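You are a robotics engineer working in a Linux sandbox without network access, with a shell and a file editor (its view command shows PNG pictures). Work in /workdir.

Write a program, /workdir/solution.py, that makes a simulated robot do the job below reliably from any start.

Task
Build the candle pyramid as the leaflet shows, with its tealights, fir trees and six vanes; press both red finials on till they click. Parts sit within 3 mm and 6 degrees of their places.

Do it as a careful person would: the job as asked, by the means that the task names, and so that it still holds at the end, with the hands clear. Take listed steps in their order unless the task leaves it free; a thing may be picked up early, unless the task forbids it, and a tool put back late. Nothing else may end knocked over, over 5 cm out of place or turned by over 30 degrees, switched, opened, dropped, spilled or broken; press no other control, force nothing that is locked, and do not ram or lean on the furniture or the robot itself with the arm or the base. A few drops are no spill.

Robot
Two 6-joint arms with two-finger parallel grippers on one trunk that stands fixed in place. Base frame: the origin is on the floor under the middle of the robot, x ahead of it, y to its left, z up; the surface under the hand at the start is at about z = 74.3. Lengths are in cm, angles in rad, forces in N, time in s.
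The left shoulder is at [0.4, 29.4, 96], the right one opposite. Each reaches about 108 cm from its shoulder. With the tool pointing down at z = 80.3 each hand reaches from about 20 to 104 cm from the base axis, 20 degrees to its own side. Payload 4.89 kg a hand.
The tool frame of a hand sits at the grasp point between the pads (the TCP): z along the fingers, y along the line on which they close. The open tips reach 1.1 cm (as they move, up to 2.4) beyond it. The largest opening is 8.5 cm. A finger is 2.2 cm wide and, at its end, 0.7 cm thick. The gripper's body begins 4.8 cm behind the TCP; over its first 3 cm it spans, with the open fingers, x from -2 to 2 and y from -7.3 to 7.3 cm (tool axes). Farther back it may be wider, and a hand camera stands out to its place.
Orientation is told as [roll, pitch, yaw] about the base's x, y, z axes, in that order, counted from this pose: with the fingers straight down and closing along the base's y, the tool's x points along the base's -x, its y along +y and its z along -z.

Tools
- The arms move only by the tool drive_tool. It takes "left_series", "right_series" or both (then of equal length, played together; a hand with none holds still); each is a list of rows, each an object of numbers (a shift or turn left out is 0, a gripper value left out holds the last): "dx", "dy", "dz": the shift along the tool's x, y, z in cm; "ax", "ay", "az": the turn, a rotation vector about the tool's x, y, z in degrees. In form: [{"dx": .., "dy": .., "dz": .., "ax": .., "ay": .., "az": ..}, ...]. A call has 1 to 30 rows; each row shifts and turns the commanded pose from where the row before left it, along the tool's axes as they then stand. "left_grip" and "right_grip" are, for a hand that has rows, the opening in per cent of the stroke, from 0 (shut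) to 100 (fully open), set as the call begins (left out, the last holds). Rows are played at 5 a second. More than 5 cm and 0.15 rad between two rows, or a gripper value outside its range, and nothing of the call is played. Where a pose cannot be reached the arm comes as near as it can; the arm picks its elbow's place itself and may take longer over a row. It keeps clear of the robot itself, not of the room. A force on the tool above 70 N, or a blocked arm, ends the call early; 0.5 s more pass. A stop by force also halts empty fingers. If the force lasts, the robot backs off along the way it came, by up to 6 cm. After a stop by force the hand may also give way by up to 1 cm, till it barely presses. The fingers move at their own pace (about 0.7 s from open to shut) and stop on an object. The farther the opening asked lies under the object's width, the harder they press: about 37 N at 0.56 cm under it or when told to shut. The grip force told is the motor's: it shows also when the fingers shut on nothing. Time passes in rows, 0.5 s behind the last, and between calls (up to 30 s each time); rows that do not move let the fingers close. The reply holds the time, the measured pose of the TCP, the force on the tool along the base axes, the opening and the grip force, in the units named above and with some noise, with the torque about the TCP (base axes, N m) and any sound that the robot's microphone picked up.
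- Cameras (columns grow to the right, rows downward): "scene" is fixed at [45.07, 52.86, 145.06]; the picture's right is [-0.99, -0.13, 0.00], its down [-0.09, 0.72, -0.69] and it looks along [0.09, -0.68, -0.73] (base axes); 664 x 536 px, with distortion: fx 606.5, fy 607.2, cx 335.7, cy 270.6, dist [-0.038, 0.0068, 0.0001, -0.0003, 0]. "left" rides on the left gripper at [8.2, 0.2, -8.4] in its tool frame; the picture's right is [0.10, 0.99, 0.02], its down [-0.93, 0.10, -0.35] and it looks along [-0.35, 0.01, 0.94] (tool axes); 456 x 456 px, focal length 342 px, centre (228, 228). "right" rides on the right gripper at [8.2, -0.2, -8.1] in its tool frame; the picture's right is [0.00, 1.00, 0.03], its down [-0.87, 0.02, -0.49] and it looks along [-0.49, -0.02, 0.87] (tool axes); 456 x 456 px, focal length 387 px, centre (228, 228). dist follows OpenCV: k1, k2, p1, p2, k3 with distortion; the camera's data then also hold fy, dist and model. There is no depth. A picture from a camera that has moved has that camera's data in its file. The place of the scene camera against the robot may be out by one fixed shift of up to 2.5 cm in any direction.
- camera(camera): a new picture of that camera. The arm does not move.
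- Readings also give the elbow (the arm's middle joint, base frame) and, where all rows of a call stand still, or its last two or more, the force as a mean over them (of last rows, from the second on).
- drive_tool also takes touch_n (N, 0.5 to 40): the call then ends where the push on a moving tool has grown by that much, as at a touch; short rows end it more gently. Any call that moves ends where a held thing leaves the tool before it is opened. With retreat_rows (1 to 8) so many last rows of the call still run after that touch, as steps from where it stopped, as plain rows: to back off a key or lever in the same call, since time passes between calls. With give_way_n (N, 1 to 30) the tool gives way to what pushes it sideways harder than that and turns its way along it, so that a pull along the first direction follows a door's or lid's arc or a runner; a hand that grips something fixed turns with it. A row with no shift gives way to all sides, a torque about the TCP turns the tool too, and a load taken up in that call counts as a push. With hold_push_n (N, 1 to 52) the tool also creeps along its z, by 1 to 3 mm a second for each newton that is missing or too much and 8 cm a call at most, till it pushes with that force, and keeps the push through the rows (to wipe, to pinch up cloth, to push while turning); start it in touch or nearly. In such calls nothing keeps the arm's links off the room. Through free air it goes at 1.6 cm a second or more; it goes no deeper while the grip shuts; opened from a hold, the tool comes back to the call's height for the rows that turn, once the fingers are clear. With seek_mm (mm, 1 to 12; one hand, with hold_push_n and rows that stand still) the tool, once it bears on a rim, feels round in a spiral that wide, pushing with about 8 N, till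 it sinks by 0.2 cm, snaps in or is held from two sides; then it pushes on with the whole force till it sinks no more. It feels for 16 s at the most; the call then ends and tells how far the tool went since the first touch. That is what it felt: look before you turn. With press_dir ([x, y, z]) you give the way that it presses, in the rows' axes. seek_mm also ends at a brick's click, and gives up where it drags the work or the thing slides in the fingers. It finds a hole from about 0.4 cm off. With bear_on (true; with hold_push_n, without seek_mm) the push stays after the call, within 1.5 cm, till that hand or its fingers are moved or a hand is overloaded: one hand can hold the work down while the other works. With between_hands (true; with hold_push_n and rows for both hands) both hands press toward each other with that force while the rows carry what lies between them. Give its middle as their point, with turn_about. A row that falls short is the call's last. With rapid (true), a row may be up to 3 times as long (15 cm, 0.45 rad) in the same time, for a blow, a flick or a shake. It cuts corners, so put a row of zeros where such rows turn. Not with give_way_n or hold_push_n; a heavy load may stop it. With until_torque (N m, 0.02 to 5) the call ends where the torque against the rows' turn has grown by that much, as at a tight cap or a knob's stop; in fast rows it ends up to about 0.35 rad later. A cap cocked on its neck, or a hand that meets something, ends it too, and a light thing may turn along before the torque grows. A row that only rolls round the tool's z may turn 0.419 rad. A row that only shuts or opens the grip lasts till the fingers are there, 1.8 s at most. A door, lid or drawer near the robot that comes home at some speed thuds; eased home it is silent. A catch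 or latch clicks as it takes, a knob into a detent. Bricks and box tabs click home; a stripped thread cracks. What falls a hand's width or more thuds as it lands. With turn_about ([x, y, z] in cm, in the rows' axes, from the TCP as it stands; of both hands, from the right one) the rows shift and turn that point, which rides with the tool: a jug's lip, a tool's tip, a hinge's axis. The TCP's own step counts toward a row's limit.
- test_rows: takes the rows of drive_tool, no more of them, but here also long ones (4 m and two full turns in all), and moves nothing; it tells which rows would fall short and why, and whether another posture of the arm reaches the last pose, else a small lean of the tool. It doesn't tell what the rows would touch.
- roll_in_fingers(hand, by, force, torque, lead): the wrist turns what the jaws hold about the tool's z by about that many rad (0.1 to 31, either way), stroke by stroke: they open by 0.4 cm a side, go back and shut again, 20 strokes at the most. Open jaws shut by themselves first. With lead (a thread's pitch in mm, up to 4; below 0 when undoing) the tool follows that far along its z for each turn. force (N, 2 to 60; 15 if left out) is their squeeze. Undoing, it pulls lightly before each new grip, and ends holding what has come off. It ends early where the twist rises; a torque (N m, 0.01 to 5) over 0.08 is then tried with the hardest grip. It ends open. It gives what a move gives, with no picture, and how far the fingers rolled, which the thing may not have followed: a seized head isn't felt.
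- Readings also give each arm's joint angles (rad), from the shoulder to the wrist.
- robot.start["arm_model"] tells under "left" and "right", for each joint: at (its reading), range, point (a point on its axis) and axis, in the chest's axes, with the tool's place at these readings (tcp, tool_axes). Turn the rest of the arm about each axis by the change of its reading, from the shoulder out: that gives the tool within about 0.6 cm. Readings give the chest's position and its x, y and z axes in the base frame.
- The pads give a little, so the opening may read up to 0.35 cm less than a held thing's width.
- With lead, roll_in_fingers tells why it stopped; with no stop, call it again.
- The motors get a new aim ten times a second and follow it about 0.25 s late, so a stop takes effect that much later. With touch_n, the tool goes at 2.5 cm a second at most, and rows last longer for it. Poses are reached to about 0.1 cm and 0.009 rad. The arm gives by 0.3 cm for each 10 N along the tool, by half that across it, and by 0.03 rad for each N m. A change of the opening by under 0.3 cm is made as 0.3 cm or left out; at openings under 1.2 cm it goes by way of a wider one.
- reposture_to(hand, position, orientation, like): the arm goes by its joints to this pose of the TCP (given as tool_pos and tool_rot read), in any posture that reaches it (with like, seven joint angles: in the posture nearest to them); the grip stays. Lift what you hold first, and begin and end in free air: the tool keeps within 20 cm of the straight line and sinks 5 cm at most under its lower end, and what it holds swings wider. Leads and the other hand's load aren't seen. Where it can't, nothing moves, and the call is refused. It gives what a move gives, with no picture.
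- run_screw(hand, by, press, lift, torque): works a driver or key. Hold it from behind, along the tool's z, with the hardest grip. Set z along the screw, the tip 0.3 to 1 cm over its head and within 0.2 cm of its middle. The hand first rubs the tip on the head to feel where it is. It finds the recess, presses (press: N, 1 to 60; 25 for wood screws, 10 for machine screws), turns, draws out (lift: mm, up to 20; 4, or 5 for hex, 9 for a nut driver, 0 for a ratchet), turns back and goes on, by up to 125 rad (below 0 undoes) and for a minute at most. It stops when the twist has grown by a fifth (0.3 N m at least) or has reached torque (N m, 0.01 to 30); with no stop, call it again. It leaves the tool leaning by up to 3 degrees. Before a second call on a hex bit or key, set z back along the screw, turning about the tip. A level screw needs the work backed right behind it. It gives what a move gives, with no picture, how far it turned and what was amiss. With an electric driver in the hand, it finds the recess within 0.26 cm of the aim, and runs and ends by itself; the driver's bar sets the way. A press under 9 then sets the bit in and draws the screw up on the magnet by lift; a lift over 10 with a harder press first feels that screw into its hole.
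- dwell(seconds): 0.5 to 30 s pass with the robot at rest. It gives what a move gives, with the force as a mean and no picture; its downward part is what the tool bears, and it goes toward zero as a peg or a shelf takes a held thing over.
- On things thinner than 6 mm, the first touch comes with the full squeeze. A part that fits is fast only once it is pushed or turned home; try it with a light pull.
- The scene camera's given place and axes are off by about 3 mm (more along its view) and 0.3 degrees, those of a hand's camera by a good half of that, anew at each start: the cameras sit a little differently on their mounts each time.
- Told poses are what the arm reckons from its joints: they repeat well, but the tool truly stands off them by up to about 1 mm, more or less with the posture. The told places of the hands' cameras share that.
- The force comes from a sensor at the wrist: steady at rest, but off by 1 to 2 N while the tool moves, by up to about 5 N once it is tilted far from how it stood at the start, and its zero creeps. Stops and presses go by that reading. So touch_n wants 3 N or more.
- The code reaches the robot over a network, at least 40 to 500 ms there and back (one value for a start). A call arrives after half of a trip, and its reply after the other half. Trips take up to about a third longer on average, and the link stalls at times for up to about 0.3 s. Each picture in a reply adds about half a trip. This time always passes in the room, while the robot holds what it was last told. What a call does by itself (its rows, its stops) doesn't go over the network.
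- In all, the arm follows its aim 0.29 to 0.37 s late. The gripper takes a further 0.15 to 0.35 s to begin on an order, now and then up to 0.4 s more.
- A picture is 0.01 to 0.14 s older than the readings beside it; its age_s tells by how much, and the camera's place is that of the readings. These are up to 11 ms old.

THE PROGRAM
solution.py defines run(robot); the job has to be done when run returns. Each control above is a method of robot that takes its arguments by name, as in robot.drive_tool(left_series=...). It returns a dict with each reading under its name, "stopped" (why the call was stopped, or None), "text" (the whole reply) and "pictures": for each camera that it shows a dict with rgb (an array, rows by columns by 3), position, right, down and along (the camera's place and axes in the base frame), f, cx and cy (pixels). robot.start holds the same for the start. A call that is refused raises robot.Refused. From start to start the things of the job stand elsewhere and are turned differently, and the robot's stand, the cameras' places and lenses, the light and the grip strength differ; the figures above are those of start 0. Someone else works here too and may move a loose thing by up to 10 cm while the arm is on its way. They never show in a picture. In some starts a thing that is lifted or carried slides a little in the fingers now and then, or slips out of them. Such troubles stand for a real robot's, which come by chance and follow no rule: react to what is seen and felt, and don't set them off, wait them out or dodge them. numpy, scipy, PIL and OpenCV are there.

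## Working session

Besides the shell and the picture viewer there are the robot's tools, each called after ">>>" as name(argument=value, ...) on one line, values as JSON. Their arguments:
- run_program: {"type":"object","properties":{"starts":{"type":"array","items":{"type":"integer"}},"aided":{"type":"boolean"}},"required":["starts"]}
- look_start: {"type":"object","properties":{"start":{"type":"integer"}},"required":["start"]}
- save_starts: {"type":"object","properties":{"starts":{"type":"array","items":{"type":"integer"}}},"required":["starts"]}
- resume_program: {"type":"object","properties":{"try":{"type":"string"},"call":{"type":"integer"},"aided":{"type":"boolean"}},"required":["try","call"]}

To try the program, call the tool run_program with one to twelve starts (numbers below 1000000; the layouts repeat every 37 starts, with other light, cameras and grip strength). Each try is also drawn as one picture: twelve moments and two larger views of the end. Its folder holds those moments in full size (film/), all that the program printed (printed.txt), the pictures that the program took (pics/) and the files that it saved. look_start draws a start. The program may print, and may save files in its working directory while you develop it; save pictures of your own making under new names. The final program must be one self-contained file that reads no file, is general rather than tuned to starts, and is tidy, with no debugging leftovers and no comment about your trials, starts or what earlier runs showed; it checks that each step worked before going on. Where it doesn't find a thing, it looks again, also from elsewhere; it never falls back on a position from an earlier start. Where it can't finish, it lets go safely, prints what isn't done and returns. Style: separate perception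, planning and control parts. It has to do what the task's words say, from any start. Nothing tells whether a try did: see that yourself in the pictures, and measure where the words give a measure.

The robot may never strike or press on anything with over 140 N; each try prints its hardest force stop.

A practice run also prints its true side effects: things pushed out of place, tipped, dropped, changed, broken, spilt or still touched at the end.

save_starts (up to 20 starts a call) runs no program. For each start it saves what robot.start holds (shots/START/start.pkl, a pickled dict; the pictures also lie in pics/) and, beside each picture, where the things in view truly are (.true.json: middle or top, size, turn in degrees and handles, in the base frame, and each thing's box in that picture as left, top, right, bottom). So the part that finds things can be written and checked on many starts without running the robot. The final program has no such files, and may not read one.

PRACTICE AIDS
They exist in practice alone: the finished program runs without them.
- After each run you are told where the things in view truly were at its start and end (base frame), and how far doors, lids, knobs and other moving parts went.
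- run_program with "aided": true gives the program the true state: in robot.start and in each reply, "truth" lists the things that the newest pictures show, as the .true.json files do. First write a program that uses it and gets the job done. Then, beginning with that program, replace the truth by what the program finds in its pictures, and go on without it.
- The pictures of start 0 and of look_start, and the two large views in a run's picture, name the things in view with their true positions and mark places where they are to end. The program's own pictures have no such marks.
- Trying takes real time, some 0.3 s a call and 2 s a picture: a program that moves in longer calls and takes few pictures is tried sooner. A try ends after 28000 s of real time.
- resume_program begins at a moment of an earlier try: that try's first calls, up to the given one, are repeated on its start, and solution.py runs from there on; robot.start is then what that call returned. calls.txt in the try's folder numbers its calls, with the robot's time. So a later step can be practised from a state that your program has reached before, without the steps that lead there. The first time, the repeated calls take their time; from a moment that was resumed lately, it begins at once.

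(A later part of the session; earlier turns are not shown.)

```bash
cd /workdir && mkdir -p dev && cat > dev/lib0.py <<'E'
import numpy as np, pickle, time
from scipy.spatial.transform import Rotation as Rot
R0=np.diag([-1.,1,-1])
def rot_of(rpy): return Rot.from_euler('xyz',rpy).as_matrix()@R0
class Arm:
    def __init__(s,robot,side):
        s.r=robot; s.side=side; s.upd(robot.start)
        pic=robot.start['pictures'].get(side) or robot.camera(camera=side)['pictures'][side]
        Rc=np.array([pic['right'],pic['down'],pic['along']]).T
        s.cR=s.R.T@Rc; s.cp=s.R.T@(np.array(pic['position'])-s.p)
    def upd(s,rep):
        s.last=rep
        s.p=np.array(rep[s.side+'_tool_pos'],float); s.R=rot_of(rep[s.side+'_tool_rot'])
    def move(s,p,R=None,step=4.5,**kw):
        R=s.R if R is None else R
        p=np.array(p,float)
        rv=Rot.from_matrix(s.R.T@R).as_rotvec()
        n=int(max(1,np.ceil(np.linalg.norm(p-s.p)/step),np.ceil(np.linalg.norm(rv)/0.14)))
        rows=[];Rk=s.R.copy();d=(p-s.p)/n
        for k in range(n):
            t=Rk.T@d;a=np.degrees(rv/n)
            rows.append(dict(dx=t[0],dy=t[1],dz=t[2],ax=a[0],ay=a[1],az=a[2]))
            Rk=Rk@Rot.from_rotvec(rv/n).as_matrix()
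        rows=[{k:float(v) for k,v in r.items()} for r in rows]
        for k in range(0,n,30):
            rep=s.r.drive_tool(**{s.side+'_series':rows[k:k+30]},**kw)
            s.upd(rep)
        print('move',np.round(p,2),'err',np.round(s.p-p,2),np.round(np.degrees(Rot.from_matrix(s.R@R.T).as_rotvec()),2),rep['stopped'],rep['time_s'],list(rep['pictures']),rep[s.side+'_joint angles'])
        return rep
    def look(s,target,dist,R):
        along=R@s.cR[:,2]
        return s.move(np.array(target)-along*dist-R@s.cp,R)
    def snap(s,name):
        rep=s.r.camera(camera=s.side)
        pickle.dump(rep,open(name+'.pkl','wb'))
        return rep
def RPY(r,p,y): return rot_of(np.radians([r,p,y]))
E
cat dev/lib0.py > solution.py && cat >> solution.py <<'E'
def run(robot):
    L=Arm(robot,'left');R=Arm(robot,'right')
    print([a for a in dir(robot) if not a.startswith('_')])
    print(robot.start.get('truth'))
    rep=L.move([55,5,112]); print(rep['text']); print(rep.keys())
    # leaflet
    L.look([92,-15,88],42,RPY(0,-25,-9)); rep=L.snap('leaf0'); print(rep['text']); print(rep.get('truth'))
    for i,(y,z,x) in enumerate([(-6,95,97),(-24,95,94),(-24,83,87),(-6,83,90)]):
        L.look([x,y,z],24,RPY(0,-25,-9)); L.snap('leaf%d'%(i+1))
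    L.move([55,5,112],RPY(0,0,0))
    L.move([50,30,112],RPY(0,0,0))
    R.look([58,-18,77],30,RPY(0,0,0)); rep=R.snap('base0'); print(rep.get('truth'))
    R.look([59.5,-38,77],20,RPY(0,0,0)); rep=R.snap('hub0'); print(rep.get('truth'))
    R.look([50,-36,76],20,RPY(0,0,0)); rep=R.snap('vane0'); print(rep.get('truth'))
    R.move([50,-40,110])
    L.look([45,13,76],20,RPY(0,0,0)); rep=L.snap('fin0'); print(rep.get('truth'))
    L.move([45,13,110])
E
```

```text
(no output)
```

>>> run_program(starts=[0], aided=true)

```text
start 0: the program ran to its end; ended at 27 s after 23 calls; force stops 0; side effects: none; picture: runs/003_start0/film.png
truly, at the start (base frame, cm): red tealight middle [46.3, -0.4, 76.0], turned 83.0 degrees; red tealight middle [45.8, -12.3, 76.0], turned -39.0 degrees; red tealight middle [32.9, -15.3, 75.8], turned -91.0 degrees; red tealight middle [43.6, -20.0, 76.0], turned -131.0 degrees; turntable with spindle middle [65.3, 2.6, 85.5], turned -99.0 degrees; green fir tree middle [54.0, -1.9, 78.3], turned -176.0 degrees; green fir tree middle [47.4, 5.4, 78.3], turned -21.0 degrees; green fir tree middle [62.7, 13.1, 78.3], turned -169.0 degrees; turned post middle [66.7, 11.3, 83.2], turned -129.0 degrees; turned post middle [67.6, 17.1, 83.2], turned -99.0 degrees; brown crossbar middle [38.4, -12.5, 76.6], turned 90.0 degrees; slotted vane hub middle [59.5, -38.1, 77.2], turned -99.0 degrees; wooden vane middle [32.8, -32.7, 75.4], turned -46.0 degrees; wooden vane middle [39.9, -56.3, 75.9], turned 168.0 degrees; wooden vane middle [34.7, -46.8, 76.6], turned 83.0 degrees; wooden vane middle [42.1, -36.4, 76.1], turned -74.0 degrees
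truly, at the end (base frame, cm): red tealight middle [46.3, -0.4, 76.0], turned 83.0 degrees; red tealight middle [45.8, -12.3, 76.0], turned -39.0 degrees; red tealight middle [32.9, -15.3, 75.8], turned -91.0 degrees; red tealight middle [43.6, -20.0, 76.0], turned -131.0 degrees; turntable with spindle middle [65.3, 2.6, 85.5], turned -99.0 degrees; green fir tree middle [54.0, -1.9, 78.3], turned -176.0 degrees; green fir tree middle [47.4, 5.4, 78.3], turned -21.0 degrees; green fir tree middle [62.7, 13.1, 78.3], turned -169.0 degrees; turned post middle [66.7, 11.3, 83.2], turned -129.0 degrees; turned post middle [67.6, 17.1, 83.2], turned -99.0 degrees; brown crossbar middle [38.4, -12.5, 76.6], turned 90.0 degrees; slotted vane hub middle [59.5, -38.1, 77.2], turned -99.0 degrees; wooden vane middle [32.8, -32.7, 75.4], turned -46.0 degrees; wooden vane middle [39.9, -56.3, 75.9], turned 168.0 degrees; wooden vane middle [34.7, -46.8, 76.6], turned 83.0 degrees; wooden vane middle [42.1, -36.4, 76.1], turned -74.0 degrees
 None 22.5 [] [-0.265, -0.168, 0.0, 1.833, 1.665, 1.571, -0.265]
move [46.22 12.46 86.21] err [-0.08  0.05 -0.06] [ 0.29  0.11 -0.  ] None 25.0 [] [0.363, 0.229, 0.0, 2.101, 2.327, 1.574, 0.363]
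[{'name': 'red tealight', 'centre': [46.3, -0.4, 76.0], 'size': [3.7, 3.7, 1.7], 'yaw': 83.0, 'tilt': 0, 'foot_top_z': [75.2, 76.9]}, {'name': 'red tealight', 'centre': [45.8, -12.3, 76.0], 'size': [3.7, 3.7, 1.7], 'yaw': -39.0, 'tilt': 0, 'foot_top_z': [75.2, 76.9]}, {'name': 'red tealight', 'centre': [32.9, -15.3, 75.8], 'size': [3.7, 3.7, 1.7], 'yaw': -91.0, 'tilt': 26, 'foot_top_z': [74.1, 77.5]}, {'name': 'red tealight', 'centre': [43.6, -20.0, 76.0], 'size': [3.7, 3.7, 1.7], 'yaw': -131.0, 'tilt': 0, 'foot_top_z': [75.2, 76.9]}, {'name': 'turntable with spindle', 'centre': [65.3, 2.6, 85.5], 'size': [8.4, 8.3, 20.4], 'yaw': -99.0, 'tilt': 0, 'foot_top_z': [75.3, 95.7]}, {'name': 'green fir tree', 'centre': [54.0, -1.9, 78.3], 'size': [2.3, 2.3, 6.3], 'yaw': -176.0, 'tilt': 0, 'foot_top_z': [75.2, 81.5]}, {'name': 'green fir tree', 'centre': [47.4, 5.4, 78.3], 'size': [2.3, 2.3, 6.3], 'yaw': -21.0, 'tilt': 0, 'foot_top_z': [75.2, 81.5]}, {'name': 'green fir tree', 'centre': [62.7, 13.1, 78.3], 'size': [2.3, 2.3, 6.3], 'yaw': -169.0, 'tilt': 0, 'foot_top_z': [75.2, 81.5]}, {'name': 'turned post', 'centre': [66.7, 11.3, 83.2], 'size': [2.0, 2.0, 15.8], 'yaw': -129.0, 'tilt': 0, 'foot_top_z': [75.3, 91.0]}, {'name': 'turned post', 'centre': [67.6, 17.1, 83.2], 'size': [2.0, 2.0, 15.8], 'yaw': -99.0, 'tilt': 0, 'foot_top_z': [75.3, 91.0]}, {'name': 'brown crossbar', 'centre': [38.4, -12.5, 76.6], 'size': [22.3, 2.5, 1.2], 'yaw': 90.0, 'tilt': 0, 'foot_top_z': [76.0, 77.2]}, {'name': 'slotted vane hub', 'centre': [59.5, -38.1, 77.2], 'size': [7.2, 7.2, 4.0], 'yaw': -99.0, 'tilt': 0, 'foot_top_z': [75.2, 79.2]}, {'name': 'wooden vane', 'centre': [32.8, -32.7, 75.4], 'size': [8.1, 3.7, 3.3], 'yaw': -46.0, 'tilt': 27, 'foot_top_z': [72.5, 78.3]}, {'name': 'wooden vane', 'centre':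 [39.9, -56.3, 75.9], 'size': [8.1, 3.7, 3.3], 'yaw': 168.0, 'tilt': 101, 'foot_top_z': [73.0, 78.8]}, {'name': 'wooden vane', 'centre': [34.7, -46.8, 76.6], 'size': [8.1, 3.7, 3.3], 'yaw': 83.0, 'tilt': 4, 'foot_top_z': [74.7, 78.6]}, {'name': 'wooden vane', 'centre': [42.1, -36.4, 76.1], 'size': [8.1, 3.7, 3.3], 'yaw': -74.0, 'tilt': 52, 'foot_top_z': [73.2, 78.9]}]
move [ 45.  13. 110.] err [ 0.03  0.02 -0.02] [-0.06 -0.11  0.  ] None 27.2 [] [0.361, -0.051, 0.0, 1.73, 1.677, 1.574, 0.361]
```

```bash
cd /workdir/runs/003_start0 && ls . pics film && cut -c1-400 printed.txt | head -70; head -20 calls.txt | cut -c1-200; cd /workdir; cat > dev/mont.py <<'E'
import sys,cv2,numpy as np,pickle
def load(f):
    if f.endswith('.pkl'):
        d=pickle.load(open(f,'rb')); d=list(d['pictures'].values())[0] if 'pictures' in d else d
        return d['rgb'][...,::-1].copy()
    return cv2.imread(f)
out,cols,sc=sys.argv[1],int(sys.argv[2]),float(sys.argv[3])
ims=[]
for f in sys.argv[4:]:
    im=load(f); im=cv2.resize(im,None,fx=sc,fy=sc,interpolation=cv2.INTER_CUBIC if sc>1 else cv2.INTER_AREA)
    cv2.putText(im,f.split('/')[-1][:-4],(3,14),0,.5,(0,255,255),1); ims.append(im)
h,w=ims[0].shape[:2]; ims=[cv2.resize(i,(w,h)) for i in ims]
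while len(ims)%cols: ims.append(ims[0]*0)
cv2.imwrite(out,np.vstack([np.hstack(ims[k:k+cols]) for k in range(0,len(ims),cols)]))
E
python3 dev/mont.py v/a.jpg 2 1.6 runs/003_start0/leaf[1243].pkl;python3 dev/mont.py v/b.jpg 2 1.6 runs/003_start0/{base0,hub0,vane0,fin0}.pkl
```

```text
.:
base0.pkl
calls.txt
film
film.png
fin0.pkl
hub0.pkl
leaf0.pkl
leaf1.pkl
leaf2.pkl
leaf3.pkl
leaf4.pkl
pics
printed.txt
solution.py
vane0.pkl

film:
00_0s.png
01_0s.png
02_5s.png
03_5s.png
04_13s.png
05_13s.png
06_19s.png
07_19s.png
08_25s.png
09_25s.png
10_27s.png
11_27s.png

pics:
000_left.json
000_left.png
000_right.json
000_right.png
000_scene.json
000_scene.png
003_left.json
003_left.png
006_left.json
006_left.png
008_left.json
008_left.png
010_left.json
010_left.png
012_left.json
012_left.png
017_right.json
017_right.png
020_right.json
020_right.png
022_right.json
022_right.png
026_left.json
026_left.png
['Refused', 'start']
[{'name': 'red tealight', 'centre': [46.3, -0.4, 76.0], 'size': [3.7, 3.7, 1.7], 'yaw': 83.0, 'tilt': 0, 'foot_top_z': [75.2, 76.9]}, {'name': 'red tealight', 'centre': [45.8, -12.3, 76.0], 'size': [3.7, 3.7, 1.7], 'yaw': -39.0, 'tilt': 0, 'foot_top_z': [75.2, 76.9]}, {'name': 'red tealight', 'centre': [32.9, -15.3, 75.8], 'size': [3.7, 3.7, 1.7], 'yaw': -91.0, 'tilt': 26, 'foot_top_z': [74.1, 77.
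move [ 55.   5. 112.] err [-0.04  0.03  0.03] [ 0.   -0.11  0.  ] None 1.0 [] [0.426, 0.253, 0.0, 1.34, 1.595, 1.571, 0.426]
time_s: 1.0
left_tool_pos: [54.96, 5.03, 112.03]
left_tool_rot: [0.0, -0.002, 0.0]
left_contact_force: [0.2, -0.1, -0.1]
left_torque: [0.03, 0.04, -0.02]
left_gripper_width: 8.51
left_grip_force: 0.0
left_joint angles: [0.426, 0.253, 0.0, 1.34, 1.595, 1.571, 0.426]
left_elbow: [15.41, 37.01, 137.1]
right_tool_pos: [53.49, -41.96, 101.05]
right_tool_rot: [0.0, 0.0, 0.0]
right_contact_force: [0.1, -0.3, 0.2]
right_torque: [0.04, 0.03, 0.0]
right_gripper_width: 8.51
right_grip_force: 0.0
right_joint angles: [-0.284, -0.031, 0.0, 1.946, 1.915, 1.571, -0.284]
right_elbow: [4.9, -41.0, 138.5]
left joints allow a turn about the tool's z of: [3.491, -2.618]
chest position: [-0.01, 0.01, 96.01]
chest axes: [[1.0, 0.0, 0.0001], [0.0, 1.0, 0.0], [-0.0001, 0.0, 1.0]]
dict_keys(['stopped', 'text', 'time_s', 'left_tool_pos', 'left_tool_rot', 'left_contact_force', 'left_torque', 'left_gripper_width', 'left_grip_force', 'left_joint angles', 'left_elbow', 'right_tool_pos', 'right_tool_rot', 'right_contact_force', 'right_torque', 'right_gripper_width', 'right_grip_force', 'right_joint angles', 'right_elbow', "left joints allow a turn about the tool's z of", 'chest p
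move [ 73.15 -12.88 113.14] err [ 0.01 -0.01 -0.08] [ 0.13  0.17 -0.06] None 3.0 [] [0.578, 0.744, 0.0, 0.728, 1.869, 1.744, 0.386]
taken
[{'name': 'red tealight', 'centre': [46.3, -0.4, 76.0], 'size': [3.7, 3.7, 1.7], 'yaw': 83.0, 'tilt': 0, 'foot_top_z': [75.2, 76.9]}, {'name': 'red tealight', 'centre': [45.8, -12.3, 76.0], 'size': [3.7, 3.7, 1.7], 'yaw': -39.0, 'tilt': 0, 'foot_top_z': [75.2, 76.9]}, {'name': 'red tealight', 'centre': [32.9, -15.3, 75.8], 'size': [3.7, 3.7, 1.7], 'yaw': -91.0, 'tilt': 26, 'foot_top_z': [74.1, 77.
move [ 90.91  -5.64 107.56] err [-2.56 -0.93  0.74] [-0.3  -0.22 -0.12] None 5.2 [] [0.419, 1.145, 0.0, 0.103, 1.677, 1.677, 0.239]
move [ 87.91 -23.64 107.56] err [ 0.39 16.72  0.66] [-0.32 -0.34 -0.  ] None 6.4 [] [0.422, 1.171, 0.0, 0.051, 1.653, 1.679, 0.243]
move [ 80.91 -23.64  95.56] err [1.7  4.3  3.09] [-0.32 -0.34 -0.  ] None 8.2 [] [0.581, 1.281, 0.0, 0.073, 1.765, 1.744, 0.387]
move [83.91 -5.64 95.56] err [-0.01  0.05  0.07] [ 0.01  0.08 -0.11] None 10.0 [] [0.431, 0.908, 0.0, 0.885, 2.211, 1.684, 0.248]
move [ 55.   5. 112.] err [ 0.   -0.11 -0.06] [-0.17 -0.23 -0.  ] None 12.6 [] [0.428, 0.255, 0.0, 1.344, 1.602, 1.569, 0.428]
move [ 50.  30. 112.] err [-0.03  0.04  0.18] [ 0.   -0.11  0.  ] None 14.6 [] [-0.033, -0.133, 0.0, 1.749, 1.618, 1.571, -0.033]
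move [ 51.51 -17.05  95.04] err [-0.04  0.02  0.  ] [-0.23  0.11  0.  ] None 16.6 [] [0.243, 0.136, 0.0, 1.936, 2.07, 1.574, 0.243]
[{'name': 'red tealight', 'centre': [46.3, -0.4, 76.0], 'size': [3.7, 3.7, 1.7], 'yaw': 83.0, 'tilt': 0, 'foot_top_z': [75.2, 76.9]}, {'name': 'red tealight', 'centre': [45.8, -12.3, 76.0], 'size': [3.7, 3.7, 1.7], 'yaw': -39.0, 'tilt': 0, 'foot_top_z': [75.2, 76.9]}, {'name': 'red tealight', 'centre': [32.9, -15.3, 75.8], 'size': [3.7, 3.7, 1.7], 'yaw': -91.0, 'tilt': 26, 'foot_top_z': [74.1, 77.
move [ 57.93 -37.3   86.33] err [ 0.1  -0.05 -0.07] [ 0.11  0.06 -0.  ] None 18.7 [] [-0.171, 0.276, 0.0, 2.035, 2.309, 1.569, -0.171]
[{'name': 'red tealight', 'centre': [46.3, -0.4, 76.0], 'size': [3.7, 3.7, 1.7], 'yaw': 83.0, 'tilt': 0, 'foot_top_z': [75.2, 76.9]}, {'name': 'red tealight', 'centre': [45.8, -12.3, 76.0], 'size': [3.7, 3.7, 1.7], 'yaw': -39.0, 'tilt': 0, 'foot_top_z': [75.2, 76.9]}, {'name': 'red tealight', 'centre': [32.9, -15.3, 75.8], 'size': [3.7, 3.7, 1.7], 'yaw': -91.0, 'tilt': 26, 'foot_top_z': [74.1, 77.
move [ 48.43 -35.3   85.33] err [0.   0.03 0.01] [ 0.   -0.06  0.  ] None 20.3 [] [-0.159, 0.098, 0.0, 2.297, 2.398, 1.571, -0.159]
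[{'name': 'red tealight', 'centre': [46.3, -0.4, 76.0], 'size': [3.7, 3.7, 1.7], 'yaw': 83.0, 'tilt': 0, 'foot_top_z': [75.2, 76.9]}, {'name': 'red tealight', 'centre': [45.8, -12.3, 76.0], 'size': [3.7, 3.7, 1.7], 'yaw': -39.0, 'tilt': 0, 'foot_top_z': [75.2, 76.9]}, {'name': 'red tealight', 'centre': [32.9, -15.3, 75.8], 'size': [3.7, 3.7, 1.7], 'yaw': -91.0, 'tilt': 26, 'foot_top_z': [74.1, 77.
move [ 50. -40. 110.] err [-0.04 -0.05 -0.01] [0.   0.06 0.  ] None 22.5 [] [-0.265, -0.168, 0.0, 1.833, 1.665, 1.571, -0.265]
move [46.22 12.46 86.21] err [-0.08  0.05 -0.06] [ 0.29  0.11 -0.  ] None 25.0 [] [0.363, 0.229, 0.0, 2.101, 2.327, 1.574, 0.363]
[{'name': 'red tealight', 'centre': [46.3, -0.4, 76.0], 'size': [3.7, 3.7, 1.7], 'yaw': 83.0, 'tilt': 0, 'foot_top_z': [75.2, 76.9]}, {'name': 'red tealight', 'centre': [45.8, -12.3, 76.0], 'size': [3.7, 3.7, 1.7], 'yaw': -39.0, 'tilt': 0, 'foot_top_z': [75.2, 76.9]}, {'name': 'red tealight', 'centre': [32.9, -15.3, 75.8], 'size': [3.7, 3.7, 1.7], 'yaw': -91.0, 'tilt': 26, 'foot_top_z': [74.1, 77.
move [ 45.  13. 110.] err [ 0.03  0.02 -0.02] [-0.06 -0.11  0.  ] None 27.2 [] [0.361, -0.051, 0.0, 1.73, 1.677, 1.574, 0.361]
1 1.0 s drive_tool
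2 3.0 s drive_tool
3 3.1 s camera
4 5.2 s drive_tool
5 5.3 s camera
6 6.4 s drive_tool
7 6.5 s camera
8 8.2 s drive_tool
9 8.3 s camera
10 10.0 s drive_tool
11 10.1 s camera
12 12.6 s drive_tool
13 14.6 s drive_tool
14 16.6 s drive_tool
15 16.7 s camera
16 18.7 s drive_tool
17 18.9 s camera
18 20.3 s drive_tool
19 20.4 s camera
20 22.5 s drive_tool
```

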